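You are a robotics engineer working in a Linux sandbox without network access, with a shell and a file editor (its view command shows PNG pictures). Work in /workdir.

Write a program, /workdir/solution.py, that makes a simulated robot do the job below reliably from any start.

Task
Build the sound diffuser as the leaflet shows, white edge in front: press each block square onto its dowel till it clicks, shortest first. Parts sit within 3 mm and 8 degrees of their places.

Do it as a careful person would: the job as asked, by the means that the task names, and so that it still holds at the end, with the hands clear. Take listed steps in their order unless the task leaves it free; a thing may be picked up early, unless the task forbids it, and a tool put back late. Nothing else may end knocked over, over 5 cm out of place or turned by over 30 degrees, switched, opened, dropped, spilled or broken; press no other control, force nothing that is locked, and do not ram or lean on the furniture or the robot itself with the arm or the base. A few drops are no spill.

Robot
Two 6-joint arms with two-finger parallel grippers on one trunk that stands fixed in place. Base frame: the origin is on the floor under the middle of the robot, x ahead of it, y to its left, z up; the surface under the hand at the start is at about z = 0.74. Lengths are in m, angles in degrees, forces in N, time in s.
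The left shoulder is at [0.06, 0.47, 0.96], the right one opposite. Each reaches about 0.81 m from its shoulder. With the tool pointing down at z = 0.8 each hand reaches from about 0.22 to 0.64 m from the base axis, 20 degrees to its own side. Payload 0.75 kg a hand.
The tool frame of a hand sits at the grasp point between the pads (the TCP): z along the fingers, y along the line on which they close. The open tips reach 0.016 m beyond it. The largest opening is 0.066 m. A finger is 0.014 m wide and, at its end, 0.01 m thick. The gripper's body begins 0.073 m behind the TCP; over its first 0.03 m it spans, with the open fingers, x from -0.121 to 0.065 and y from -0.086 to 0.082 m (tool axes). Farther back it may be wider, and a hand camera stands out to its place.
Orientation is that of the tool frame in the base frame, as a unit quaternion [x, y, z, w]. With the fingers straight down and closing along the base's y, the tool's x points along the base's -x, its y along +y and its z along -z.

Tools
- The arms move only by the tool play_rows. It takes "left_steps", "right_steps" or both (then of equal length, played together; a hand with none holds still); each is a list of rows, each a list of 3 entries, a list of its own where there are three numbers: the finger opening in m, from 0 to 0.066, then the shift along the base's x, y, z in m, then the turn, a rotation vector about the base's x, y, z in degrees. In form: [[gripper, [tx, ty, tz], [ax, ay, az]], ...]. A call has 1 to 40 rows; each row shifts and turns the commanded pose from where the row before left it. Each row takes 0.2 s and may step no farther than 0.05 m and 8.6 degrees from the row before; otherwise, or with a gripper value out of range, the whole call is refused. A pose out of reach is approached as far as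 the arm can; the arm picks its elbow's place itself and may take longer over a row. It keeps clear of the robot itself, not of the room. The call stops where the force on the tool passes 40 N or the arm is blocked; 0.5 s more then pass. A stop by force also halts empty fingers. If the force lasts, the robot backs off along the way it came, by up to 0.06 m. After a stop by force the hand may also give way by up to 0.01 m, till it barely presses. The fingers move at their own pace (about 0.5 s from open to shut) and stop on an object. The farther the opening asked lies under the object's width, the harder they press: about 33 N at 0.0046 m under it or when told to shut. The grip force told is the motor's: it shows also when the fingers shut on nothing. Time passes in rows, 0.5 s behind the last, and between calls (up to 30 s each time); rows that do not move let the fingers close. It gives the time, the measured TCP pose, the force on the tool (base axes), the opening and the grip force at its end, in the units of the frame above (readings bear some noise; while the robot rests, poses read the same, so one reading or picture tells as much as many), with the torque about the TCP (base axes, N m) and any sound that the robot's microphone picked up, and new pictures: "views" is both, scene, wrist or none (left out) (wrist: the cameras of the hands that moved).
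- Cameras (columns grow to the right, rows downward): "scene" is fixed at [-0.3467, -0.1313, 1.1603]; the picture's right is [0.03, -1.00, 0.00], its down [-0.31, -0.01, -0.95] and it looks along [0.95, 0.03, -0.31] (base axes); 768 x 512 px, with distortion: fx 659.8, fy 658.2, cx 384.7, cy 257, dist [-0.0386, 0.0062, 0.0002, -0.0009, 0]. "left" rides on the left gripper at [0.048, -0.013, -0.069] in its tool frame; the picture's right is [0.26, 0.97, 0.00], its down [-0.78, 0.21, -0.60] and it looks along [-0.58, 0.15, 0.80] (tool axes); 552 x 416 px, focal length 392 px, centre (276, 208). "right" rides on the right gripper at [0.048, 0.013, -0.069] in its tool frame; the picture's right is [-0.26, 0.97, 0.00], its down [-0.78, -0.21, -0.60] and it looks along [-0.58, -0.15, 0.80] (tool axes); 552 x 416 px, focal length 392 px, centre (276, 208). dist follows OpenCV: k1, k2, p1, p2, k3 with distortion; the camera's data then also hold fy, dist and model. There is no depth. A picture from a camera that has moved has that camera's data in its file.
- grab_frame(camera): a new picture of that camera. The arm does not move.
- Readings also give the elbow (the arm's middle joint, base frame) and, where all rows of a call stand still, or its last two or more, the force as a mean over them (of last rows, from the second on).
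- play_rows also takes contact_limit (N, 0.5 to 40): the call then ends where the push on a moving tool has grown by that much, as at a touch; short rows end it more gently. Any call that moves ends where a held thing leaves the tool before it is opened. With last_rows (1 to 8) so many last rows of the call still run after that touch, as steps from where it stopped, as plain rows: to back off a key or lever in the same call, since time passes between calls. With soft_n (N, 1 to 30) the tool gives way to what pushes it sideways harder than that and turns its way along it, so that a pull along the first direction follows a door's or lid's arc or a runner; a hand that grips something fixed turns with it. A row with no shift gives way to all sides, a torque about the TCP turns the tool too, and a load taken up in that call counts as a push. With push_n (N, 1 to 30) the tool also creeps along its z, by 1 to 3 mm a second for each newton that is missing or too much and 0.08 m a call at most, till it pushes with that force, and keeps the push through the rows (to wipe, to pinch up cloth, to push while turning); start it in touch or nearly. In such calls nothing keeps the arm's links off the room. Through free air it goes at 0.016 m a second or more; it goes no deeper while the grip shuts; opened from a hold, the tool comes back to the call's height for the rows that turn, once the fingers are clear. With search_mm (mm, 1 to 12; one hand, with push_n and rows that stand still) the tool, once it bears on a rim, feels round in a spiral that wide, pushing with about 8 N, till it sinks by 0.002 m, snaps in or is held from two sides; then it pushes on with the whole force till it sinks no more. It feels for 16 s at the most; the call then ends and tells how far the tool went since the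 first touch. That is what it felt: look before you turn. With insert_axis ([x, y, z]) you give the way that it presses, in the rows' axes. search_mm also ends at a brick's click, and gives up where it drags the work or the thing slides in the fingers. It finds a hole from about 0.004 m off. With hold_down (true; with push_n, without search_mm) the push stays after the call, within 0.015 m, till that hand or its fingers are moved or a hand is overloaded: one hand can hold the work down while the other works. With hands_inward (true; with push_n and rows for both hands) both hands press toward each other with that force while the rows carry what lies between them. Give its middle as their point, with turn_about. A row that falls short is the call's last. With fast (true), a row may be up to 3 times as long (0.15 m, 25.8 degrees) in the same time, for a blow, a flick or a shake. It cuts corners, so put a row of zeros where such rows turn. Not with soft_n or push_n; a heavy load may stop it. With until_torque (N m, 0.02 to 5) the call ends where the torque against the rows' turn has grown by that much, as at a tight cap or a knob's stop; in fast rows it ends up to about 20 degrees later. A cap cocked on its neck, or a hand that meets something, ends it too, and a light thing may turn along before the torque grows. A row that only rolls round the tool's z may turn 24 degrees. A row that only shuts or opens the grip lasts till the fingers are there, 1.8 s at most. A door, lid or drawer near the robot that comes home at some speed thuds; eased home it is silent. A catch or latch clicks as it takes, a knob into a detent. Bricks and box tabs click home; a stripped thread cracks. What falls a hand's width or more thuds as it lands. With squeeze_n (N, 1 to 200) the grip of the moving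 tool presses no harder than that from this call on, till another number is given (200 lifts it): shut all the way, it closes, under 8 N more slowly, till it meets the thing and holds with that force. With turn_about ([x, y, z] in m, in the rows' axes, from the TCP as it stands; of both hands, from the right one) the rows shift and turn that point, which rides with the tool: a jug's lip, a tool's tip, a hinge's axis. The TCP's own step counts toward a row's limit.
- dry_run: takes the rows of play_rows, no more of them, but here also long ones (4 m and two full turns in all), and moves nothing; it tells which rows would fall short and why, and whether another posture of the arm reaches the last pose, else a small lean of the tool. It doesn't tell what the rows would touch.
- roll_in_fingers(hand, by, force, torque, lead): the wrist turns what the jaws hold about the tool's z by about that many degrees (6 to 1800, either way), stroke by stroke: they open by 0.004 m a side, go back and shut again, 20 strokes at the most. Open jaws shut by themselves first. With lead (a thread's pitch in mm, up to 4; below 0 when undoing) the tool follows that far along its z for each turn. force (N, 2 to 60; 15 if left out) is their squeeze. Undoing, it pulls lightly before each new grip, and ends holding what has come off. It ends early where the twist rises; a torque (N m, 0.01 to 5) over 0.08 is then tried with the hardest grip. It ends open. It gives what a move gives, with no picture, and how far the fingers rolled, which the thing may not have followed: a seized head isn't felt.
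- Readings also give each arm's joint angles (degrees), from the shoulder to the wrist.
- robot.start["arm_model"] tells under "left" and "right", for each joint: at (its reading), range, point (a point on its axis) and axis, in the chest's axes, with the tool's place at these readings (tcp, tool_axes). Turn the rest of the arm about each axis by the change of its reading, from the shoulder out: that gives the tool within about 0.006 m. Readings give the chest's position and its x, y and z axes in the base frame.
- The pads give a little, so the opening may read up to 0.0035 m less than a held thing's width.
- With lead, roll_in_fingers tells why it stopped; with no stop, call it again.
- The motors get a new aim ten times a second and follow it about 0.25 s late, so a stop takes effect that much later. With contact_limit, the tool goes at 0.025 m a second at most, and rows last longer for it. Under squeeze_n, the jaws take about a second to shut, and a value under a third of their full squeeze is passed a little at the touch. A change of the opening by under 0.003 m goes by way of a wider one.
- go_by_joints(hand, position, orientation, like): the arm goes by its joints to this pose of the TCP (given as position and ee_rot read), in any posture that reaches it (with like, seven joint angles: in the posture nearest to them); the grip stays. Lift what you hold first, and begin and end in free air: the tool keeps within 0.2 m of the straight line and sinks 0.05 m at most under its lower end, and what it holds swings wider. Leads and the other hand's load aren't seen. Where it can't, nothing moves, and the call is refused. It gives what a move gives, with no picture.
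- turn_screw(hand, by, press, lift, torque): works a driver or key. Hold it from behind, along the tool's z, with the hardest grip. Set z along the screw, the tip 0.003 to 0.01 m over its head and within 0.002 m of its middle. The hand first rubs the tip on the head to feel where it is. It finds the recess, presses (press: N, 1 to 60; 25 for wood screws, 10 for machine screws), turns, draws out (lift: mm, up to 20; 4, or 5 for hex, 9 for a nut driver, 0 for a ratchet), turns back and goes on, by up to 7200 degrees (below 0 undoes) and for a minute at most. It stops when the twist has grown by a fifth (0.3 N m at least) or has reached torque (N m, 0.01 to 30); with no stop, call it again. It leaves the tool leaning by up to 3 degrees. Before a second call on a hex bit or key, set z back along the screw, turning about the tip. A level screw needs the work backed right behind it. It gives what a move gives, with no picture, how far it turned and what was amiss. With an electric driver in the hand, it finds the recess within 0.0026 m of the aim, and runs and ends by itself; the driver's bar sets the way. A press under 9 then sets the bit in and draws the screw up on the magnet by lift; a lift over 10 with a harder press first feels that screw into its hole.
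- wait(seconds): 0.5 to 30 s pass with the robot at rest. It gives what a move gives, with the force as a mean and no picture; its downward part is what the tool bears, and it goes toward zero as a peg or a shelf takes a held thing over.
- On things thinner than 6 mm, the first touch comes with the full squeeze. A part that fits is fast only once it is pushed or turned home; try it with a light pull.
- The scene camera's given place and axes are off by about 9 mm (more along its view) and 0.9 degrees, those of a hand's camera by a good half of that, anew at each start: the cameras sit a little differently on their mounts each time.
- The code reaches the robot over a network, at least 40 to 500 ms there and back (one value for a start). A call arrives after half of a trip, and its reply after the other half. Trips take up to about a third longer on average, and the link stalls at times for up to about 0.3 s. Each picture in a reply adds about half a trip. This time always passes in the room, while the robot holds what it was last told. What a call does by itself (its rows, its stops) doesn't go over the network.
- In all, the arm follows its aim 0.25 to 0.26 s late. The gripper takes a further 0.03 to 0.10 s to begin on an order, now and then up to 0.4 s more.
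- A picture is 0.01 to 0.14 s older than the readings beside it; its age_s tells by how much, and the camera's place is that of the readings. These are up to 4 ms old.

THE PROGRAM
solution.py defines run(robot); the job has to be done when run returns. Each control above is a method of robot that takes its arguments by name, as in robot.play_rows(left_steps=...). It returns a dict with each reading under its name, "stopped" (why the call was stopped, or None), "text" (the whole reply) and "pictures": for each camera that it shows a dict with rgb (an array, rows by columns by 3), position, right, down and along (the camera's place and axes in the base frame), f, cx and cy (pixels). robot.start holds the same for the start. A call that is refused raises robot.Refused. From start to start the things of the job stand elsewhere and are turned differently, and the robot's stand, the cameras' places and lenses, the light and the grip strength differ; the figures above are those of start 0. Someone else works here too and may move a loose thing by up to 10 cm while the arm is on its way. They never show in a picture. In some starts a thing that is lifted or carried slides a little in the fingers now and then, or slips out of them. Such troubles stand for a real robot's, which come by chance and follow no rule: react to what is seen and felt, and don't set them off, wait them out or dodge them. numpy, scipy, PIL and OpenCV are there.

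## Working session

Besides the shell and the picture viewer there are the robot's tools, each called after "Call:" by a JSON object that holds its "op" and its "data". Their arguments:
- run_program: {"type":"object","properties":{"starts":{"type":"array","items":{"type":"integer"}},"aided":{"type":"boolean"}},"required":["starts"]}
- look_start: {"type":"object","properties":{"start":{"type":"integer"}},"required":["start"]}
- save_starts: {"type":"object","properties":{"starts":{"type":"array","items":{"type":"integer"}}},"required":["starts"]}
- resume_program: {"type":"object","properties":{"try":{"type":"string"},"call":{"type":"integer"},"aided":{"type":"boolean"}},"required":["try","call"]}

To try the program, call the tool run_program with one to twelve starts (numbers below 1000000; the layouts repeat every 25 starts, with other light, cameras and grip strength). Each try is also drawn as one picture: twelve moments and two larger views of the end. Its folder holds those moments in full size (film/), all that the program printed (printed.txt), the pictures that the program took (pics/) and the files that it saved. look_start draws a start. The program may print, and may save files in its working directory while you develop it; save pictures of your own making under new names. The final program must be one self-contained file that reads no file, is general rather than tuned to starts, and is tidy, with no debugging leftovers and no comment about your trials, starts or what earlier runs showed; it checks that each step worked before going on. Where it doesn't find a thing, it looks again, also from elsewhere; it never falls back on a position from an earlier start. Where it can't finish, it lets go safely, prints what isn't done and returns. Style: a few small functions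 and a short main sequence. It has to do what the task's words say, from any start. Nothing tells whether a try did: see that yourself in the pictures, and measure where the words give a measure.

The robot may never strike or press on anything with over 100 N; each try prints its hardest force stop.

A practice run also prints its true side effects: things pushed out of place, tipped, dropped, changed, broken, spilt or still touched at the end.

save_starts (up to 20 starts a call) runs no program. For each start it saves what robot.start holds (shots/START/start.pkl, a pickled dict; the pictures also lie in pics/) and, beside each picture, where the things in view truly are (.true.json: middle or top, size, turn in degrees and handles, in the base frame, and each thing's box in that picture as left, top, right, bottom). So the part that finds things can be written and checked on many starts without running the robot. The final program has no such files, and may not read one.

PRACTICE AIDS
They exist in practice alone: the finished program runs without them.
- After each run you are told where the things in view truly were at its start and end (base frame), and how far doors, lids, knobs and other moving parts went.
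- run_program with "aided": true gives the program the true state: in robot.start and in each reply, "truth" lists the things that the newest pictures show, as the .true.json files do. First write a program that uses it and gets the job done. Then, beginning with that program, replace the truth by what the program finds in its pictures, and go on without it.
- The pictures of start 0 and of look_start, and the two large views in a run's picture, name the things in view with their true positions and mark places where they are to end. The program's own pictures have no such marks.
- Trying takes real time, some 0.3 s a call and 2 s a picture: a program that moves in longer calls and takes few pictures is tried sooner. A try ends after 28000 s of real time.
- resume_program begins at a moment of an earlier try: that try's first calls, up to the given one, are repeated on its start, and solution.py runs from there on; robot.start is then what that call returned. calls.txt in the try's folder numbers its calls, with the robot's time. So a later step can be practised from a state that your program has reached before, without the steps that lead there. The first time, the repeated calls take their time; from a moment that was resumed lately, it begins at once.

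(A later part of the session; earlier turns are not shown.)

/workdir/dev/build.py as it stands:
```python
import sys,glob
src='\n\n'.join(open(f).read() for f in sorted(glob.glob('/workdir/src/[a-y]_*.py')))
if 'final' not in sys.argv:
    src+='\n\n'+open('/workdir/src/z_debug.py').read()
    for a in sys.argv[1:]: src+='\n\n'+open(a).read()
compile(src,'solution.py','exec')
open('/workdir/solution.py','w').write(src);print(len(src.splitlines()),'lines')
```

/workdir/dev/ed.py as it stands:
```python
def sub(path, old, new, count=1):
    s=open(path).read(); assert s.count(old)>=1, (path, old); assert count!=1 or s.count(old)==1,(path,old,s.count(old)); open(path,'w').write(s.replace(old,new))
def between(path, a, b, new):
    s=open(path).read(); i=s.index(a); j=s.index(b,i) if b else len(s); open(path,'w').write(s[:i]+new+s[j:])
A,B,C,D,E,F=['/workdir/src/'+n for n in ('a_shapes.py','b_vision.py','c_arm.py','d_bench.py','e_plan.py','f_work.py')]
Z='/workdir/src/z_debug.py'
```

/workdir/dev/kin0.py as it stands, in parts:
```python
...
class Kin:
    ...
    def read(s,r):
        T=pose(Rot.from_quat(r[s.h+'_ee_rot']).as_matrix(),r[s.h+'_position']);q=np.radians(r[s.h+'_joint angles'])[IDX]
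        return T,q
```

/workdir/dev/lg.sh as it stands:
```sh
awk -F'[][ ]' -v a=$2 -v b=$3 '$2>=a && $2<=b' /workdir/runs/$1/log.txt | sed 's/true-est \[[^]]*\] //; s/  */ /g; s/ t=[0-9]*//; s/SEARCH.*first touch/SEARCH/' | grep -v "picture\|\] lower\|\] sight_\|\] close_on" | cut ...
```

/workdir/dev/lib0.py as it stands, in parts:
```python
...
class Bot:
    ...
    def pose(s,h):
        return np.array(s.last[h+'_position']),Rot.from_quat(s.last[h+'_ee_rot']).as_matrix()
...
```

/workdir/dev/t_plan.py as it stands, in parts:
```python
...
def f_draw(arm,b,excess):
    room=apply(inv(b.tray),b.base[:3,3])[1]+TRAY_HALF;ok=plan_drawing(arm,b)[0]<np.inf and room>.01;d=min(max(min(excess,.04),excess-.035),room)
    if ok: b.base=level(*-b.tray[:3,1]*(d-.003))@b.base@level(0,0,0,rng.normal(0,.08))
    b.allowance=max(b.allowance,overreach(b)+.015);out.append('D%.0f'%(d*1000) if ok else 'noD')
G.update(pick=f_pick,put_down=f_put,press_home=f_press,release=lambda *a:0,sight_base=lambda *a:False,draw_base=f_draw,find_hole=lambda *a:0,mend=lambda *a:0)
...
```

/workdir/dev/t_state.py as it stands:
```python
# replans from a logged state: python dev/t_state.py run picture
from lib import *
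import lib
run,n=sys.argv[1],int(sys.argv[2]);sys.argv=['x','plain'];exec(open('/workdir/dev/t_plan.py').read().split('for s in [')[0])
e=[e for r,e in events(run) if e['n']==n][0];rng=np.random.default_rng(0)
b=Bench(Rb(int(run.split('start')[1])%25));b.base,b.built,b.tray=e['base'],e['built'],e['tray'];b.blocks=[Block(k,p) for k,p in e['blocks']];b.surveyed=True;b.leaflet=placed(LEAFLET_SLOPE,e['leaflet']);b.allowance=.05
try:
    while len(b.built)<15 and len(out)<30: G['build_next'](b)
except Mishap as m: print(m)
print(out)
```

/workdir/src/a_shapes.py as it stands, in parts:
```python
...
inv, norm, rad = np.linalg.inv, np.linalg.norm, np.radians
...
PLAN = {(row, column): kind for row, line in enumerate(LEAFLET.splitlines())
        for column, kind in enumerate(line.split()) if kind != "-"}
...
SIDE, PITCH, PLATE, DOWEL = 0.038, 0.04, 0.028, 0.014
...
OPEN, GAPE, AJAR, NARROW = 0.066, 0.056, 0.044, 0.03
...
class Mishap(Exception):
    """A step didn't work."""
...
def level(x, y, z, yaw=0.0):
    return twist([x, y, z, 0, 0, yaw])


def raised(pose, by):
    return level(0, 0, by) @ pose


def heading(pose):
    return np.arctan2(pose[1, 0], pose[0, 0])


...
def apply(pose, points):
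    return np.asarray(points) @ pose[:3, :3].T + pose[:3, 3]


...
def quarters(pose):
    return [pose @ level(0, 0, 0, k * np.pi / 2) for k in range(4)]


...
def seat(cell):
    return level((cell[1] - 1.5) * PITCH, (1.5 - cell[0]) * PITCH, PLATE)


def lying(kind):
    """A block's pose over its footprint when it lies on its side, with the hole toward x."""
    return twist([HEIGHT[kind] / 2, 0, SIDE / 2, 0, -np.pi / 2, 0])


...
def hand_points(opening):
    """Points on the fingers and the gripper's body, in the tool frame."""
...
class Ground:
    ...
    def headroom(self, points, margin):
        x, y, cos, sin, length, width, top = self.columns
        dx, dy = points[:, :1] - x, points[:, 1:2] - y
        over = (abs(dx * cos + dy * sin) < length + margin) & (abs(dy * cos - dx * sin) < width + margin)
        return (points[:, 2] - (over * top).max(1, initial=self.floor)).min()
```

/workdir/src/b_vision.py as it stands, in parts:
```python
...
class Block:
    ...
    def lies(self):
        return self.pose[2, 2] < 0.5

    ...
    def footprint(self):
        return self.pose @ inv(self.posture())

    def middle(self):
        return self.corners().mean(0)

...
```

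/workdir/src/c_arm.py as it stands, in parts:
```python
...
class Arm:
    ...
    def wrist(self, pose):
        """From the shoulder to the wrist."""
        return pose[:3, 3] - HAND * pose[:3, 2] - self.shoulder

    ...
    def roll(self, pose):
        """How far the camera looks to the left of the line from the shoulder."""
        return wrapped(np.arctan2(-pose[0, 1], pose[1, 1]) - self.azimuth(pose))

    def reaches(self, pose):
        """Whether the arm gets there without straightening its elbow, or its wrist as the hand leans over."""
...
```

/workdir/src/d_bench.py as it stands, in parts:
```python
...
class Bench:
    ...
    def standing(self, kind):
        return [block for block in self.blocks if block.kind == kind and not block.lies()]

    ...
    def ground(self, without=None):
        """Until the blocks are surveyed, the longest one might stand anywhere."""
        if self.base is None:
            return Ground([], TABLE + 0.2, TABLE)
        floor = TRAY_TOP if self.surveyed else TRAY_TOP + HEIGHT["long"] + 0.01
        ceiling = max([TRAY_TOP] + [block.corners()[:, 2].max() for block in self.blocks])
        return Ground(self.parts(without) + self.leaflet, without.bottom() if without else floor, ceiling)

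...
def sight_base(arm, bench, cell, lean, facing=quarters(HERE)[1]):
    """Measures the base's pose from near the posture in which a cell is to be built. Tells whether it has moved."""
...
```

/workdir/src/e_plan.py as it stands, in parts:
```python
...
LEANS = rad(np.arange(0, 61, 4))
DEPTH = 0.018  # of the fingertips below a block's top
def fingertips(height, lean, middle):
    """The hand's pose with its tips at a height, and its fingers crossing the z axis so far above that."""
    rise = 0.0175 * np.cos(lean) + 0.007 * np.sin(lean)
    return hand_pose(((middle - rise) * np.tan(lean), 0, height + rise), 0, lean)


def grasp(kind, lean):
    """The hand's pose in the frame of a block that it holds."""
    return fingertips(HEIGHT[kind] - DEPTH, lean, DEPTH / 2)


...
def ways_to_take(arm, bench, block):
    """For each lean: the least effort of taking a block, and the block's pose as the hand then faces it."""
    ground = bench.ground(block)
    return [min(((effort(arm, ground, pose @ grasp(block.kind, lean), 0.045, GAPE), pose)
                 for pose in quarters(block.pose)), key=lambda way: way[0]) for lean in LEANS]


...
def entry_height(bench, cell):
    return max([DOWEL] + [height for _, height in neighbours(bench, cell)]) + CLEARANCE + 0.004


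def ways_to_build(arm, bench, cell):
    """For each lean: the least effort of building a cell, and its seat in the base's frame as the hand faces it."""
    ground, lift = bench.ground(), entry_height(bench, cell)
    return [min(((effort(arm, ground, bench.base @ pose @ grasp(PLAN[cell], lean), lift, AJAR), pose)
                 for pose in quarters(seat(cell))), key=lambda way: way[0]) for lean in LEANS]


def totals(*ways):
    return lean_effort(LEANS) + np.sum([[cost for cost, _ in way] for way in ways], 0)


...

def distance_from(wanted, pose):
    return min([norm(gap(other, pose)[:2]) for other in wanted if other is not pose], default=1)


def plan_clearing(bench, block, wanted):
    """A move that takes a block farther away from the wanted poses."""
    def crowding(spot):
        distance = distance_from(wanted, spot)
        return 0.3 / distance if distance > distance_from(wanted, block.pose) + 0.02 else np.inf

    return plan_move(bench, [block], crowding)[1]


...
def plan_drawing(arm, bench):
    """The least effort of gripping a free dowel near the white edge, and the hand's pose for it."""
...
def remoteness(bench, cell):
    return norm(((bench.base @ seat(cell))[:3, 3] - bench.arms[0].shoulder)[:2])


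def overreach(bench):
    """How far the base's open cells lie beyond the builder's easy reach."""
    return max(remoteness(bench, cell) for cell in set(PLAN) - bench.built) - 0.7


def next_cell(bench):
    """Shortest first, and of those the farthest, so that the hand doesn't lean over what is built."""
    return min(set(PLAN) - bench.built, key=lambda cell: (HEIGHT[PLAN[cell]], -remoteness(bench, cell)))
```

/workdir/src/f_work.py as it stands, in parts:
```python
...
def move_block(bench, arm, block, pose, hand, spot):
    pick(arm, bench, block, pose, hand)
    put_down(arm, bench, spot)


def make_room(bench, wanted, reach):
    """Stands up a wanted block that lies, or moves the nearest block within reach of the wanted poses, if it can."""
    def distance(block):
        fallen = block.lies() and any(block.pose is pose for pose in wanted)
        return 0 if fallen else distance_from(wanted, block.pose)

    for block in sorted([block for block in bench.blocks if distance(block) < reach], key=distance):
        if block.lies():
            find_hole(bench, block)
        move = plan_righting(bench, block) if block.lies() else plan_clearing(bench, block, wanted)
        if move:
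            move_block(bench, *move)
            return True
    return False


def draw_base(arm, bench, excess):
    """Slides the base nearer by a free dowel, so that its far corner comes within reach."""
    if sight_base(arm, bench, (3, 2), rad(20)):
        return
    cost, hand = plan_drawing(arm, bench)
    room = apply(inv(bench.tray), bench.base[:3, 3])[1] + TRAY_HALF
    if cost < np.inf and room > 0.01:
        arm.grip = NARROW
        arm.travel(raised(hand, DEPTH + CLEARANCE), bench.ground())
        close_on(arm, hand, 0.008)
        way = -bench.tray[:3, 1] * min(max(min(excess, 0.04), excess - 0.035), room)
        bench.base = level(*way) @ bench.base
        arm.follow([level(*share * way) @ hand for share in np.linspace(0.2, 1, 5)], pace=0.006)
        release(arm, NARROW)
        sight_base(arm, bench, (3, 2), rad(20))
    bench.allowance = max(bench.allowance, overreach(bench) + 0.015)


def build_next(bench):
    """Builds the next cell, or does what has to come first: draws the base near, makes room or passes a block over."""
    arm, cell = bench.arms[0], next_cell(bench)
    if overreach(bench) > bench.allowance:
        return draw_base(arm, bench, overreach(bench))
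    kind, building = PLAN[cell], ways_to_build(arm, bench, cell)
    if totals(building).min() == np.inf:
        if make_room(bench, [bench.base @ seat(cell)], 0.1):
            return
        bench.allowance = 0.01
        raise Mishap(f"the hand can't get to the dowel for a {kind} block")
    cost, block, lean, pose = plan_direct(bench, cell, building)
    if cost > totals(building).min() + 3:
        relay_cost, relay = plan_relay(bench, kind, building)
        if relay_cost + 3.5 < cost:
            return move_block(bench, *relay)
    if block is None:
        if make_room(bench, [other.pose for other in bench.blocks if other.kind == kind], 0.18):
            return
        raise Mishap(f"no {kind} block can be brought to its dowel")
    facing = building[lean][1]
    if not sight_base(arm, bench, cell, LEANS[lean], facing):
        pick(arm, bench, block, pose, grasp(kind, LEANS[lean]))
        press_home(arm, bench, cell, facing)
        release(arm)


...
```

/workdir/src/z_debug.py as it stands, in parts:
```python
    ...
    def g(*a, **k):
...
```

```bash
cd /workdir && sed -i 's/^run,n=/RUN,n=/; s/events(run)/events(RUN)/; s/int(run.split/int(RUN.split/' dev/t_state.py && python dev/t_state.py 023_start52 165; (python dev/t_plan.py fallen $(seq 200 224) > /tmp/f.txt & python dev/t_plan.py moved $(seq 125 149) > /tmp/m.txt; wait); grep -c " 15 \[" /tmp/f.txt /tmp/m.txt; grep -v " 15 \[" /tmp/f.txt /tmp/m.txt | cut -c1-220
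```

```text
['l40>-7,7', 'l16>7,-3', '16']
/tmp/f.txt:23
/tmp/m.txt:24
/tmp/f.txt:209 11 24 16 16 16 28 20 16 16 20 20 [tall -1,3] 28 l16>-7,-7 l16>-10,3 M M M FAIL no tall block can be brought to its dowel 30s
/tmp/f.txt:213 3 36 24 [short 0,-9] 28 l16>-10,-10 l36>10,10 M M M FAIL no short block can be brought to its dowel 7s
/tmp/m.txt:133 4 D40 48 20 20 16 M noD M noD M FAIL the hand can't get to the dowel for a low block 2s
```

```bash
cd /workdir && cat > /tmp/t.py <<'E'
import sys;sys.argv=['x','moved','133'];sys.path.insert(0,'/workdir/dev')
src=open('/workdir/dev/t_plan.py').read()
src+='''
    cell=next_cell(b);a=b.arms[0];print(cell,b.built,(inv(b.tray)@b.base)[:2,3],np.degrees(heading(inv(b.tray)@b.base)),remoteness(b,cell),plan_drawing(a,b)[0]);g=b.ground()
    for q in quarters(seat(cell)):
        H=[b.base@q@grasp(PLAN[cell],l) for l in LEANS]
        print(int(np.degrees(a.roll(H[5]))),[(int(a.reaches(h)),int(a.reaches(raised(h,entry_height(b,cell)))),int(1000*norm(a.wrist(h))),int(1000*g.headroom(apply(h,hand_points(AJAR)),.002))) for h in H[3:]])
'''
exec(src)
E
python /tmp/t.py | cut -c1-330; cat > /tmp/t.py <<'E'
import sys;sys.argv=['x','fallen','209','213'];sys.path.insert(0,'/workdir/dev')
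src=open('/workdir/dev/t_plan.py').read()
src+='''
    k=[k for k in b.blocks if k.lies()][0];print([(o.kind,(apply(inv(b.tray),o.middle())[:2]*100).round()) for o in b.blocks],np.degrees(heading(inv(b.tray)@k.footprint())));g=b.ground(k);posture=lying(k.kind)
    for a in b.arms:
      for turn in (0,np.pi):
        H=[k.pose@inv(posture)@level(0,0,0,turn)@fingertips(SIDE-DEPTH,l,DEPTH/2) for l in rad([-42,-36,-30,10,25,48,54,60])]
        print(a.side,int(np.degrees(a.roll(H[3]))),[(int(a.reaches(h) and a.reaches(raised(h,.045))),int(1000*g.headroom(apply(h,hand_points(GAPE)),.002))) for h in H])
'''
exec(src)
E
python /tmp/t.py | cut -c1-430
```

```text
133 4 D40 48 20 20 16 M noD M noD M FAIL the hand can't get to the dowel for a low block 2s
(0, 3) {(1, 0), (0, 2), (3, 3), (3, 1)} [ 0.26 -0.07] 16.261787140846653 0.7363307966920423 inf
-64 [(0, 0, 717, 31), (0, 0, 710, 31), (0, 0, 703, 31), (0, 0, 697, 31), (0, 0, 691, 31), (0, 0, 686, 20), (0, 0, 681, 30), (0, 0, 677, 30), (0, 0, 673, 30), (0, 0, 669, 24), (0, 0, 666, 17), (0, 0, 664, 9), (0, 0, 663, 2)]
33 [(0, 0, 701, 6), (0, 0, 689, 6), (0, 0, 677, 6), (0, 0, 665, 6), (0, 0, 654, 6), (0, 0, 643, 6), (0, 0, 633, 6), (0, 0, 623, 6), (0, 0, 614, 5), (0, 0, 606, 5), (0, 0, 599, 5), (0, 0, 593, 5), (0, 0, 588, 2)]
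125 [(0, 0, 761, 31), (0, 0, 769, 31), (0, 0, 777, 31), (0, 0, 784, 31), (0, 0, 792, 31), (0, 0, 799, 30), (0, 0, 807, 30), (0, 0, 814, 30), (0, 0, 821, 22), (0, 0, 828, 13), (0, 0, 834, 3), (0, 0, 840, -5), (0, 0, 846, -15)]
-151 [(0, 0, 776, 6), (0, 0, 788, 6), (0, 0, 800, 6), (0, 0, 812, 6), (0, 0, 823, 6), (0, 0, 834, 6), (0, 0, 845, 5), (0, 0, 856, -3), (0, 0, 866, -12), (0, 0, 875, -21), (0, 0, 884, -31), (0, 0, 892, -40), (0, 0, 899, -50)]
209 11 24 16 16 16 28 20 16 16 20 20 [tall -1,3] 28 l16>-7,-7 l16>-10,3 M M M FAIL no tall block can be brought to its dowel 41s
[('long', array([-10.,  10.])), ('tall', array([-1.,  3.])), ('long', array([-7., -7.])), ('long', array([-10.,   3.]))] -10.683006757941696
right -111 [(0, 1), (0, 12), (0, 13), (0, 0), (0, -22), (0, -62), (0, -73), (0, -84)]
right 74 [(0, -80), (0, -66), (0, -52), (0, 17), (0, 18), (0, 18), (0, 18), (0, 14)]
left -7 [(0, 1), (0, 12), (0, 13), (1, 0), (1, -22), (0, -62), (0, -73), (0, -84)]
left 173 [(0, -80), (0, -66), (0, -52), (0, 17), (0, 18), (0, 18), (0, 18), (0, 14)]
213 3 36 24 [short 0,-9] 28 l16>-10,-10 l36>10,10 M M M FAIL no short block can be brought to its dowel 9s
[('low', array([-10.,  -3.])), ('tall', array([-10.,   4.])), ('long', array([-10.,  10.])), ('low', array([-3., -3.])), ('long', array([-3., 10.])), ('tall', array([-3.,  4.])), ('long', array([ 3., 10.])), ('tall', array([10.,  3.])), ('low', array([10., -3.])), ('short', array([ 0., -9.])), ('low', array([-10., -10.])), ('tall', array([10., 10.]))] 24.4489504238336
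right -84 [(0, -73), (0, -56), (0, -40), (0, -6), (0, 0), (0, -12), (0, -23), (0, -34)]
right 102 [(0, -30), (0, -14), (0, -12), (0, 3), (0, -1), (0, -12), (0, -26), (0, -41)]
left 32 [(0, -73), (0, -56), (0, -40), (1, -6), (1, 0), (1, -12), (1, -23), (0, -34)]
left -151 [(1, -30), (0, -14), (0, -12), (0, 3), (0, -1), (0, -12), (0, -26), (0, -41)]
```

```bash
cd /workdir && cat > /tmp/e.py <<'E'
import sys;sys.path.insert(0,'/workdir/dev')
from ed import *
between(E,'def distance_from','def plan_clearing','''def distance_from(wanted, pose):
    """How far a pose is from the nearest wanted one. Distance along a lying block counts less: the hand leans there."""
    return min([norm(apply(inv(other), pose[:3, 3]) * (1, 1, 0.4)) for other in wanted if other is not pose], default=1)


''')
between(E,'def overreach','def next_cell','''def farthest_cell(bench):
    return max(set(PLAN) - bench.built, key=lambda cell: remoteness(bench, cell))


def overreach(bench):
    """How far the base's open cells lie beyond the builder's easy reach."""
    return remoteness(bench, farthest_cell(bench)) - 0.7


''')
sub(F,'''        sight_base(arm, bench, (3, 2), rad(20))
    bench.allowance''','''        sight_base(arm, bench, (3, 2), rad(20))
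        if totals(ways_to_build(arm, bench, farthest_cell(bench))).min() == np.inf:
            return
    bench.allowance''')
sub('/workdir/dev/t_plan.py',"    b.allowance=max(b.allowance,overreach(b)+.015);out","    if not ok or totals(ways_to_build(arm,b,farthest_cell(b))).min()<np.inf: b.allowance=max(b.allowance,overreach(b)+.015)\n    out")
E
python /tmp/e.py; (python dev/t_plan.py fallen $(seq 200 224) > /tmp/f.txt & (python dev/t_plan.py moved 133 > /tmp/m.txt;  python dev/t_plan.py base $(seq 300 349) >> /tmp/m.txt); wait); grep -c " 15 \[" /tmp/f.txt /tmp/m.txt; grep -v " 15 \[" /tmp/f.txt /tmp/m.txt | cut -c1-220; grep "D.*D" /tmp/m.txt | cut -c1-100
```

```text
/tmp/f.txt:23
/tmp/m.txt:49
/tmp/f.txt:213 3 36 24 [short 0,-9] 28 l36>10,10 M M M FAIL no short block can be brought to its dowel 8s
/tmp/f.txt:218 11 20 16 16 16 28 16 16 16 [tall 8,5] 20 24 28 l16>-7,-7 l16>-0,-7 l16>-7,0 M M M FAIL no tall block can be brought to its dowel 37s
/tmp/m.txt:302 1 [base 25,1 -10] 44 l36>10,10 M M M FAIL no short block can be brought to its dowel 8s
/tmp/m.txt:314 0 [base 25,1 1] D48 M M M FAIL no short block can be brought to its dowel 9s
133 15 ['D40', 'D36', '[low -4,-5]', 6] 8s
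306 15 ['[base 25,6 14]', 'D40', 'D32', 1] 6s
308 15 ['[base 29,-5 14]', 'D40', 'D35', 6] 11s
333 15 ['[base 30,0 4]', 'D83', 'D40', 6] 8s
```

```bash
cd /workdir && cat > /tmp/t.py <<'E'
import sys;sys.argv=['x','base','302','314'];sys.path.insert(0,'/workdir/dev')
src=open('/workdir/dev/t_plan.py').read()
src+='''
    cell=next_cell(b);a=b.arms[0];print(cell,b.built,(inv(b.tray)@b.base)[:2,3],(inv(b.leaflet[0][1])@b.base)[:2,3],remoteness(b,cell),overreach(b),b.allowance);g=b.ground()
    print([int(np.degrees(l)) for l,(c,_) in zip(LEANS,ways_to_build(a,b,cell)) if c<np.inf],[[int(np.degrees(l)) for l,(c,_) in zip(LEANS,ways_to_take(a,b,k)) if c<np.inf] for k in b.standing('short')])
    for q in quarters(seat(cell))[1:3]:
        H=[b.base@q@grasp(PLAN[cell],l) for l in LEANS]
        print(int(np.degrees(a.roll(H[5]))),[(int(a.reaches(h)),int(1000*g.headroom(apply(h,hand_points(AJAR)),.002))) for h in H[3:]])
'''
exec(src)
E
python /tmp/t.py | cut -c1-330
```

```text
302 1 [base 25,1 -10] 44 l36>10,10 M M M FAIL no short block can be brought to its dowel 7s
(1, 0) {(0, 2)} [0.25 0.01] [-0.01  0.05] 0.6864016349223112 0.0268600500490096 0.028
[36, 40] [[4, 8, 12, 16, 20, 24, 28, 32], [0, 4, 8, 12, 16, 20, 24, 28, 32], [0, 4, 8, 12, 16, 20, 24, 28, 32]]
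-5 [(0, 6), (0, 6), (0, 6), (0, 6), (0, 6), (1, -4), (1, 5), (1, 5), (1, 1), (0, -6), (0, -13), (0, -21), (0, -28)]
91 [(0, 6), (0, 6), (0, 6), (0, 6), (0, 6), (0, 5), (0, 5), (0, 5), (0, 5), (0, -2), (0, -9), (0, -17), (0, -24)]
314 0 [base 25,1 1] D48 M M M FAIL no short block can be brought to its dowel 5s
(0, 2) set() [ 0.25 -0.03] [-0.01  0.02] 0.7346844108278243 0.03880515119117067 0.05380515119117067
[48] [[], [24, 28, 32, 36, 40, 44], [16, 20, 24, 28, 32, 36, 40, 44], [12, 16, 20, 24, 28, 32, 36]]
4 [(0, 6), (0, 6), (0, 6), (0, 6), (0, 6), (0, 5), (0, 5), (0, 5), (0, 5), (1, 5), (0, 5), (0, 4), (0, 1)]
99 [(0, 6), (0, 6), (0, 6), (0, 4), (0, -1), (0, -8), (0, -19), (0, -28), (0, -37), (0, -46), (0, -56), (0, -65), (0, -75)]
```

```bash
cd /workdir && cat > /tmp/e.py <<'E'
import sys;sys.path.insert(0,'/workdir/dev')
from ed import *
sub(F,'''    """Stands up a wanted block that lies, or moves the nearest block within reach of the wanted poses, if it can."""
''','''    """Stands up a wanted block that lies, or takes away the nearest block within reach of the wanted poses.

    Where neither can be done, the base is to be drawn nearer.
    """
''')
sub(F,'''            move_block(bench, *move)
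            return True
    return False
''','''            return move_block(bench, *move)
    bench.allowance = 0.01
    raise Mishap(f"no {PLAN[next_cell(bench)]} block can be brought to its dowel")
''')
sub(F,'''        if make_room(bench, [bench.base @ seat(cell)], 0.1):
            return
        bench.allowance = 0.01
        raise Mishap(f"the hand can't get to the dowel for a {kind} block")
''','''        return make_room(bench, [bench.base @ seat(cell)], 0.1)
''')
sub(F,'''        if make_room(bench, [other.pose for other in bench.blocks if other.kind == kind], 0.18):
            return
        raise Mishap(f"no {kind} block can be brought to its dowel")
''','''        return make_room(bench, [other.pose for other in bench.blocks if other.kind == kind], 0.18)
''')
E
python /tmp/e.py; python dev/t_plan.py base 302 314 108| cut -c1-150;  cat > /tmp/t.py <<'E'
import sys;sys.argv=['x','fallen','218'];sys.path.insert(0,'/workdir/dev')
src=open('/workdir/dev/t_plan.py').read()
src+='''
    k=[k for k in b.blocks if k.lies()][0];print([(o.kind,(apply(inv(b.tray),o.middle())[:2]*100).round()) for o in b.blocks],np.degrees(heading(inv(b.tray)@k.footprint())),(inv(b.tray)@b.base)[:2,3]);g=b.ground(k);posture=lying(k.kind)
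    for a in b.arms:
      for turn in (0,np.pi):
        H=[k.pose@inv(posture)@level(0,0,0,turn)@fingertips(SIDE-DEPTH,l,DEPTH/2) for l in rad([-42,-36,-30,-15,0,10,25,36,48,54,60])]
        print(a.side,int(np.degrees(a.roll(H[3]))),[(int(a.reaches(h) and a.reaches(raised(h,.045))),int(1000*g.headroom(apply(h,hand_points(GAPE)),.002))) for h in H])
'''
exec(src)
E
python /tmp/t.py | cut -c1-430
```

```text
302 15 ['[base 25,1 -10]', 'M', 'D27', 5] 11s
314 15 ['[base 25,1 1]', 'D48', 'M', 'D39', 10] 9s
108 15 ['[base 30,1 9]', 'D90', 'D40', 6] 8s
218 11 20 16 16 16 28 16 16 16 [tall 8,5] 20 24 28 l16>-7,-7 l16>-0,-7 l16>-7,0 M M M FAIL no tall block can be brought to its dowel 36s
[('tall', array([8., 5.])), ('long', array([-7., -7.])), ('long', array([-0., -7.])), ('long', array([-7.,  0.]))] 128.52028096569418 [ 0.26 -0.06]
right 36 [(0, 1), (0, 12), (0, 13), (0, 16), (0, 19), (0, 19), (0, -16), (1, -34), (1, -56), (1, -67), (1, -78)]
right -137 [(1, -92), (1, -75), (1, -46), (0, -19), (0, 16), (0, 19), (0, 18), (0, 18), (0, 18), (0, 18), (0, 14)]
left 125 [(0, 1), (0, 12), (0, 13), (0, 16), (0, 19), (0, 19), (0, -16), (0, -34), (0, -56), (0, -67), (0, -78)]
left -47 [(0, -92), (0, -75), (0, -46), (0, -19), (0, 16), (0, 19), (0, 18), (0, 18), (1, 18), (1, 18), (1, 14)]
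```

```bash
cd /workdir && python dev/build.py dev/x_drop.py
```

```text
1556 lines
```

Call:
{"op": "run_program", "data": {"starts": [55,56,57,58,59], "aided": true}}

```text
start 55: the program ran to its end; ended at 1898 s after 957 calls; force stops 0; side effects: tile teal3 was dropped, not set down; tile teal2 was dropped, not set down; tile teal1 was dropped, not set down; picture: runs/024_start55/film.png
truly, at the start (base frame, m): diffuser base middle [0.549, -0.02, 0.761], turned -41.0 degrees; low block middle [0.302, 0.236, 0.774], turned -45.0 degrees; short block middle [0.253, 0.187, 0.761], turned -45.0 degrees; tall block middle [0.351, 0.285, 0.786], turned -45.0 degrees; short block middle [0.302, 0.139, 0.761], turned -45.0 degrees; long block middle [0.4, 0.334, 0.799], turned -45.0 degrees; low block middle [0.351, 0.187, 0.774], turned -45.0 degrees; long block middle [0.448, 0.285, 0.799], turned -45.0 degrees; short block middle [0.351, 0.09, 0.761], turned -45.0 degrees; tall block middle [0.4, 0.236, 0.786], turned -45.0 degrees; long block middle [0.497, 0.236, 0.799], turned -45.0 degrees; tall block middle [0.448, 0.187, 0.786], turned -45.0 degrees; tall block middle [0.497, 0.139, 0.786], turned -45.0 degrees; low block middle [0.4, 0.139, 0.774], turned -45.0 degrees; short block middle [0.4, 0.041, 0.761], turned -45.0 degrees; low block middle [0.448, 0.09, 0.774], turned -45.0 degrees
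truly, at the end (base frame, m): diffuser base middle [0.528, -0.039, 0.761], turned -44.0 degrees; low block middle [0.443, -0.041, 0.793], turned -134.0 degrees; short block middle [0.472, -0.068, 0.781], turned 46.0 degrees; tall block middle [0.585, -0.067, 0.806], turned -134.0 degrees; short block middle [0.529, -0.124, 0.781], turned -44.0 degrees; long block middle [0.471, -0.012, 0.818], turned -44.0 degrees; low block middle [0.528, -0.068, 0.793], turned -135.0 degrees; long block middle [0.557, -0.096, 0.818], turned -45.0 degrees; short block middle [0.499, 0.017, 0.781], turned -44.0 degrees; tall block middle [0.528, -0.011, 0.806], turned -134.0 degrees; long block middle [0.556, -0.039, 0.818], turned -45.0 degrees; tall block middle [0.5, -0.096, 0.806], turned -135.0 degrees; tall block middle [0.527, 0.045, 0.806], turned -45.0 degrees; low block middle [0.555, 0.017, 0.793], turned -45.0 degrees; short block middle [0.584, -0.01, 0.781], turned -44.0 degrees; low block middle [0.613, -0.038, 0.793], turned -45.0 degrees
15 of 15 blocks are pressed on.

start 56: the program ran to its end; ended at 1301 s after 684 calls; force stops 0; side effects: none; picture: runs/024_start56/film.png
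truly, at the start (base frame, m): diffuser base middle [0.611, -0.168, 0.761], turned -34.0 degrees; low block middle [0.341, 0.071, 0.774], turned -47.0 degrees; short block middle [0.29, 0.023, 0.761], turned -47.0 degrees; tall block middle [0.391, 0.118, 0.786], turned -47.0 degrees; short block middle [0.338, -0.027, 0.761], turned -47.0 degrees; long block middle [0.441, 0.165, 0.799], turned -47.0 degrees; low block middle [0.388, 0.02, 0.774], turned -47.0 degrees; long block middle [0.488, 0.115, 0.799], turned -47.0 degrees; short block middle [0.385, -0.077, 0.761], turned -47.0 degrees; tall block middle [0.438, 0.068, 0.786], turned -47.0 degrees; long block middle [0.536, 0.065, 0.799], turned -47.0 degrees; tall block middle [0.485, 0.017, 0.786], turned -47.0 degrees; tall block middle [0.533, -0.033, 0.786], turned -47.0 degrees; low block middle [0.435, -0.03, 0.774], turned -47.0 degrees; short block middle [0.432, -0.127, 0.761], turned -47.0 degrees; low block middle [0.482, -0.08, 0.774], turned -47.0 degrees
truly, at the end (base frame, m): diffuser base middle [0.611, -0.168, 0.761], turned -34.0 degrees; low block middle [0.695, -0.152, 0.793], turned -34.0 degrees; short block middle [0.661, -0.13, 0.781], turned -34.0 degrees; tall block middle [0.595, -0.085, 0.806], turned -34.0 degrees; short block middle [0.561, -0.207, 0.781], turned -123.0 degrees; long block middle [0.55, -0.152, 0.818], turned -34.0 degrees; low block middle [0.628, -0.107, 0.793], turned -34.0 degrees; long block middle [0.65, -0.218, 0.818], turned -34.0 degrees; short block middle [0.628, -0.252, 0.781], turned -34.0 degrees; tall block middle [0.672, -0.185, 0.806], turned -34.0 degrees; long block middle [0.639, -0.163, 0.818], turned -33.0 degrees; tall block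 middle [0.606, -0.141, 0.806], turned -34.0 degrees; tall block middle [0.595, -0.23, 0.806], turned -34.0 degrees; low block middle [0.528, -0.185, 0.793], turned -34.0 degrees; short block middle [0.572, -0.119, 0.781], turned -34.0 degrees; low block middle [0.617, -0.196, 0.793], turned -34.0 degrees
15 of 15 blocks are pressed on.

start 57: the program ran to its end; ended at 1602 s after 802 calls; force stops 0; side effects: none; picture: runs/024_start57/film.png
truly, at the start (base frame, m): diffuser base middle [0.554, -0.149, 0.761], turned -49.0 degrees; low block middle [0.337, 0.13, 0.774], turned -45.0 degrees; short block middle [0.289, 0.081, 0.761], turned -45.0 degrees; tall block middle [0.386, 0.179, 0.786], turned -45.0 degrees; short block middle [0.337, 0.033, 0.761], turned -45.0 degrees; long block middle [0.435, 0.228, 0.799], turned -45.0 degrees; low block middle [0.386, 0.081, 0.774], turned -45.0 degrees; long block middle [0.484, 0.179, 0.799], turned -45.0 degrees; short block middle [0.386, -0.016, 0.761], turned -45.0 degrees; tall block middle [0.435, 0.13, 0.786], turned -45.0 degrees; long block middle [0.532, 0.13, 0.799], turned -45.0 degrees; tall block middle [0.484, 0.081, 0.786], turned -45.0 degrees; tall block middle [0.532, 0.033, 0.786], turned -45.0 degrees; low block middle [0.435, 0.033, 0.774], turned -45.0 degrees; short block middle [0.431, -0.057, 0.761], turned 71.0 degrees; low block middle [0.484, -0.016, 0.774], turned -45.0 degrees
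truly, at the end (base frame, m): diffuser base middle [0.553, -0.149, 0.761], turned -49.0 degrees; low block middle [0.469, -0.143, 0.793], turned -50.0 degrees; short block middle [0.529, -0.091, 0.781], turned -50.0 degrees; tall block middle [0.521, -0.203, 0.806], turned -139.0 degrees; short block middle [0.612, -0.125, 0.781], turned -50.0 degrees; long block middle [0.577, -0.208, 0.818], turned -50.0 degrees; low block middle [0.551, -0.177, 0.793], turned -50.0 degrees; long block middle [0.581, -0.151, 0.818], turned -50.0 degrees; short block middle [0.495, -0.173, 0.781], turned -140.0 degrees; tall block middle [0.607, -0.182, 0.806], turned -49.0 degrees; long block middle [0.499, -0.117, 0.818], turned -50.0 degrees; tall block middle [0.56, -0.065, 0.806], turned -49.0 degrees; tall block middle [0.555, -0.121, 0.806], turned -50.0 degrees; low block middle [0.586, -0.095, 0.793], turned -50.0 degrees; short block middle [0.547, -0.234, 0.781], turned 130.0 degrees; low block middle [0.638, -0.156, 0.793], turned -50.0 degrees
15 of 15 blocks are pressed on.

start 58: the program ran to its end; ended at 1626 s after 846 calls; force stops 0; side effects: none; picture: runs/024_start58/film.png
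truly, at the start (base frame, m): diffuser base middle [0.634, -0.081, 0.761], turned -33.0 degrees; low block middle [0.375, 0.17, 0.774], turned -44.0 degrees; short block middle [0.327, 0.121, 0.761], turned -44.0 degrees; tall block middle [0.423, 0.22, 0.786], turned -44.0 degrees; short block middle [0.376, 0.073, 0.761], turned -44.0 degrees; long block middle [0.472, 0.269, 0.799], turned -44.0 degrees; low block middle [0.424, 0.122, 0.774], turned -44.0 degrees; long block middle [0.521, 0.221, 0.799], turned -44.0 degrees; short block middle [0.425, 0.024, 0.761], turned -44.0 degrees; tall block middle [0.473, 0.171, 0.786], turned -44.0 degrees; long block middle [0.57, 0.172, 0.799], turned -44.0 degrees; tall block middle [0.522, 0.123, 0.786], turned -44.0 degrees; tall block middle [0.571, 0.075, 0.786], turned -44.0 degrees; low block middle [0.474, 0.074, 0.774], turned -44.0 degrees; short block middle [0.475, -0.024, 0.761], turned -44.0 degrees; low block middle [0.523, 0.025, 0.774], turned -44.0 degrees
truly, at the end (base frame, m): diffuser base middle [0.611, -0.106, 0.761], turned -40.0 degrees; low block middle [0.695, -0.099, 0.793], turned -41.0 degrees; short block middle [0.665, -0.073, 0.781], turned -41.0 degrees; tall block middle [0.608, -0.078, 0.806], turned -131.0 degrees; short block middle [0.556, -0.139, 0.781], turned -130.0 degrees; long block middle [0.552, -0.082, 0.818], turned -41.0 degrees; low block middle [0.634, -0.047, 0.793], turned -40.0 degrees; long block middle [0.643, -0.16, 0.818], turned -41.0 degrees; short block middle [0.617, -0.191, 0.781], turned -41.0 degrees; tall block middle [0.669, -0.13, 0.806], turned -131.0 degrees; long block middle [0.639, -0.104, 0.818], turned -41.0 degrees; tall block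 middle [0.587, -0.165, 0.806], turned -131.0 degrees; tall block middle [0.604, -0.021, 0.806], turned -40.0 degrees; low block middle [0.526, -0.113, 0.793], turned -41.0 degrees; short block middle [0.578, -0.052, 0.781], turned -40.0 degrees; low block middle [0.613, -0.134, 0.793], turned -41.0 degrees
15 of 15 blocks are pressed on.

start 59: the program ran to its end; ended at 1376 s after 604 calls; force stops 0; side effects: none; picture: runs/024_start59/film.png
truly, at the start (base frame, m): diffuser base middle [0.591, -0.201, 0.761], turned -44.0 degrees; low block middle [0.337, 0.059, 0.774], turned -45.0 degrees; short block middle [0.288, 0.011, 0.761], turned -45.0 degrees; tall block middle [0.386, 0.108, 0.786], turned -45.0 degrees; short block middle [0.337, -0.038, 0.761], turned -45.0 degrees; long block middle [0.435, 0.157, 0.799], turned -45.0 degrees; low block middle [0.386, 0.011, 0.774], turned -45.0 degrees; long block middle [0.484, 0.108, 0.799], turned -45.0 degrees; short block middle [0.386, -0.087, 0.761], turned -45.0 degrees; tall block middle [0.435, 0.059, 0.786], turned -45.0 degrees; long block middle [0.532, 0.059, 0.799], turned -45.0 degrees; tall block middle [0.484, 0.011, 0.786], turned -45.0 degrees; tall block middle [0.532, -0.038, 0.786], turned -45.0 degrees; low block middle [0.435, -0.038, 0.774], turned -45.0 degrees; short block middle [0.435, -0.136, 0.761], turned -45.0 degrees; low block middle [0.484, -0.087, 0.774], turned -45.0 degrees
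truly, at the end (base frame, m): diffuser base middle [0.591, -0.201, 0.761], turned -44.0 degrees; low block middle [0.618, -0.144, 0.793], turned -44.0 degrees; short block middle [0.535, -0.231, 0.781], turned -133.0 degrees; tall block middle [0.564, -0.259, 0.806], turned -44.0 degrees; short block middle [0.593, -0.286, 0.781], turned -44.0 degrees; long block middle [0.534, -0.174, 0.818], turned -134.0 degrees; low block middle [0.506, -0.203, 0.793], turned -44.0 degrees; long block middle [0.619, -0.201, 0.818], turned -44.0 degrees; short block middle [0.562, -0.145, 0.781], turned -44.0 degrees; tall block middle [0.591, -0.173, 0.806], turned -44.0 degrees; long block middle [0.621, -0.257, 0.818], turned -44.0 degrees; tall block middle [0.589, -0.117, 0.806], turned -44.0 degrees; tall block middle [0.648, -0.228, 0.806], turned -44.0 degrees; low block middle [0.592, -0.23, 0.793], turned -44.0 degrees; low block middle [0.676, -0.199, 0.793], turned -44.0 degrees
15 of 15 blocks are pressed on.
```

```bash
cd /workdir; for s in 55 56 57 58 59; do echo == $s; grep "DROP\|MISHAP\|TRUTH \[(\|missing {'\|-> none\|goal (\|make_room\|pop" runs/024_start$s/log.txt | grep -v "not in the fingers" | sed 's/  */ /g; s/tray (.*//; s/ t=[0-9]*//' | cut -c1-110 | tr '\n' ';'; echo; done; python - <<'E'
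import pickle,glob,re
for run in sorted(glob.glob('/workdir/runs/02[34]_*')):
    L=pickle.load(open(run+'/log.pkl','rb'))['calls'];o=[]
    for l in open(run+'/log.txt'):
        m=re.match(r'\[(\d+) t=\d+\]\s+DROP (\w+) (\d)',l)
        if m: i=int(m[1]);o.append(f"{m[2]}{m[3]}:{(L[i]['tool'][2,3]-L[i-1]['tool'][2,3])*1000:.0f}")
    print(run[-7:],*o)
E
```

```text
== 55
[82] DROP short 7;[164] DROP short 7;[276] DROP low 6;[356] DROP low 7;[431] DROP low 6;[502] DROP tall 8;[604] DROP tall 7;[677] DROP tall 6;[745] DROP long 6;[820] DROP long 6;
== 56
[63] DROP short 7;[196] DROP low 7;[241] DROP low 7;[311] DROP tall 7;[355] DROP tall 7;[403] DROP tall 6;[484] DROP long 6;[540] DROP long 7;[638] DROP long 8;
== 57
[122] DROP short 7;[137] MISHAP a short block is not where it was;[267] DROP low 7;[342] DROP low 8;[419] DROP tall 8;[529] DROP tall 6;[598] DROP long 7;[693] DROP long 7;[740] DROP long 6;
== 58
[54] DROP short 7;[244] DROP low 6;[330] DROP low 6;[400] DROP tall 8;[471] DROP tall 6;[640] DROP long 7;[706] DROP long 7;[796] DROP long 6;
== 59
[240] DROP low 7;[288] DROP tall 7;[379] DROP tall 6;[456] DROP long 6;[502] DROP long 7;[551] DROP long 7;
start50 short6:118 low6:115 low6:119 tall6:116 tall7:117 long8:117 long8:119 long6:55
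start51 short6:116 short6:118 tall8:120 tall7:114 tall7:118 tall8:118 long7:117 long8:112 long7:11
start52 low8:117 low7:118 low7:117 tall6:117 tall6:118 tall6:116 long6:119 long8:118 long8:99
start53 short6:119 low8:113 tall8:116 tall8:118 tall8:118 long6:117 long6:115 long8:14
start55 short7:113 short7:120 low6:117 low7:116 low6:117 tall8:116 tall7:116 tall6:120 long6:121 long6:116
start56 short7:114 low7:113 low7:116 tall7:114 tall7:117 tall6:114 long6:119 long7:115 long8:85
start57 short7:118 low7:115 low8:122 tall8:118 tall6:117 long7:119 long7:121 long6:64
start58 short7:118 low6:117 low6:116 tall8:122 tall6:115 long7:118 long7:118 long6:73
start59 low7:122 tall7:118 tall6:111 long6:121 long7:127 long7:14
```

```bash
cd /workdir; ls; ls src dev runs | head -150; wc -l src/*
```

```text
dev
pics
runs
shots
solution.py
src
src_v1
src_v2
src_v3
start0
v
dev:
__pycache__
arm1.py
build.py
calls.py
core1.py
ed.py
edge0.py
fric.py
fric2.py
geo1.py
geo2.py
group.pkl
kin0.py
lg.sh
lib.py
lib0.py
moves.py
presses.py
reach.py
resume.txt
sheet.py
show_out.py
t1.pkl
t1.py
t2.py
t3.py
t4.py
t5.py
t6.py
t7.py
t8.pkl
t8.py
t9.py
t_col.py
t_cover.py
t_draw.py
t_fall.py
t_glob.py
t_group.py
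t_hole.py
t_hover.py
t_inv.py
t_inv2.py
t_lay.py
t_ortho.py
t_plan.py
t_state.py
t_stray.py
t_tamp.py
util.py
v_hole.py
vb.py
views.py
x_base.py
x_drop.py
x_resume.py
x_topple.py

runs:
003_start8
004_start10
005_start10
005_start13
005_start2
006_start3
006_start4
007_start10
008_start10
008_start3
009_start10
010_start10
011_start10
012_start10
013_start10
013_start11
014_start0
014_start10
015_start0
015_start10
015_start13
015_start3
016_start1
016_start10
016_start14
016_start17
016_start2
016_start24
016_start4
016_start7
017_start16
017_start17
017_start2
017_start21
017_start24
017_start8
018_start17
018_start2
018_start21
018_start24
018_start8
019_start8
020_start12
020_start17
020_start5
020_start6
020_start9
021_start40
021_start43
021_start44
021_start45
021_start47
021_start48
022_start1
022_start2
022_start21
022_start3
022_start4
023_start50
023_start51
023_start52
023_start53
024_start55
024_start56
024_start57
024_start58
024_start59

src:
a_shapes.py
b_vision.py
c_arm.py
d_bench.py
e_plan.py
f_work.py
z_debug.py
  213 src/a_shapes.py
  287 src/b_vision.py
  214 src/c_arm.py
  242 src/d_bench.py
  194 src/e_plan.py
  269 src/f_work.py
   99 src/z_debug.py
 1518 total
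```

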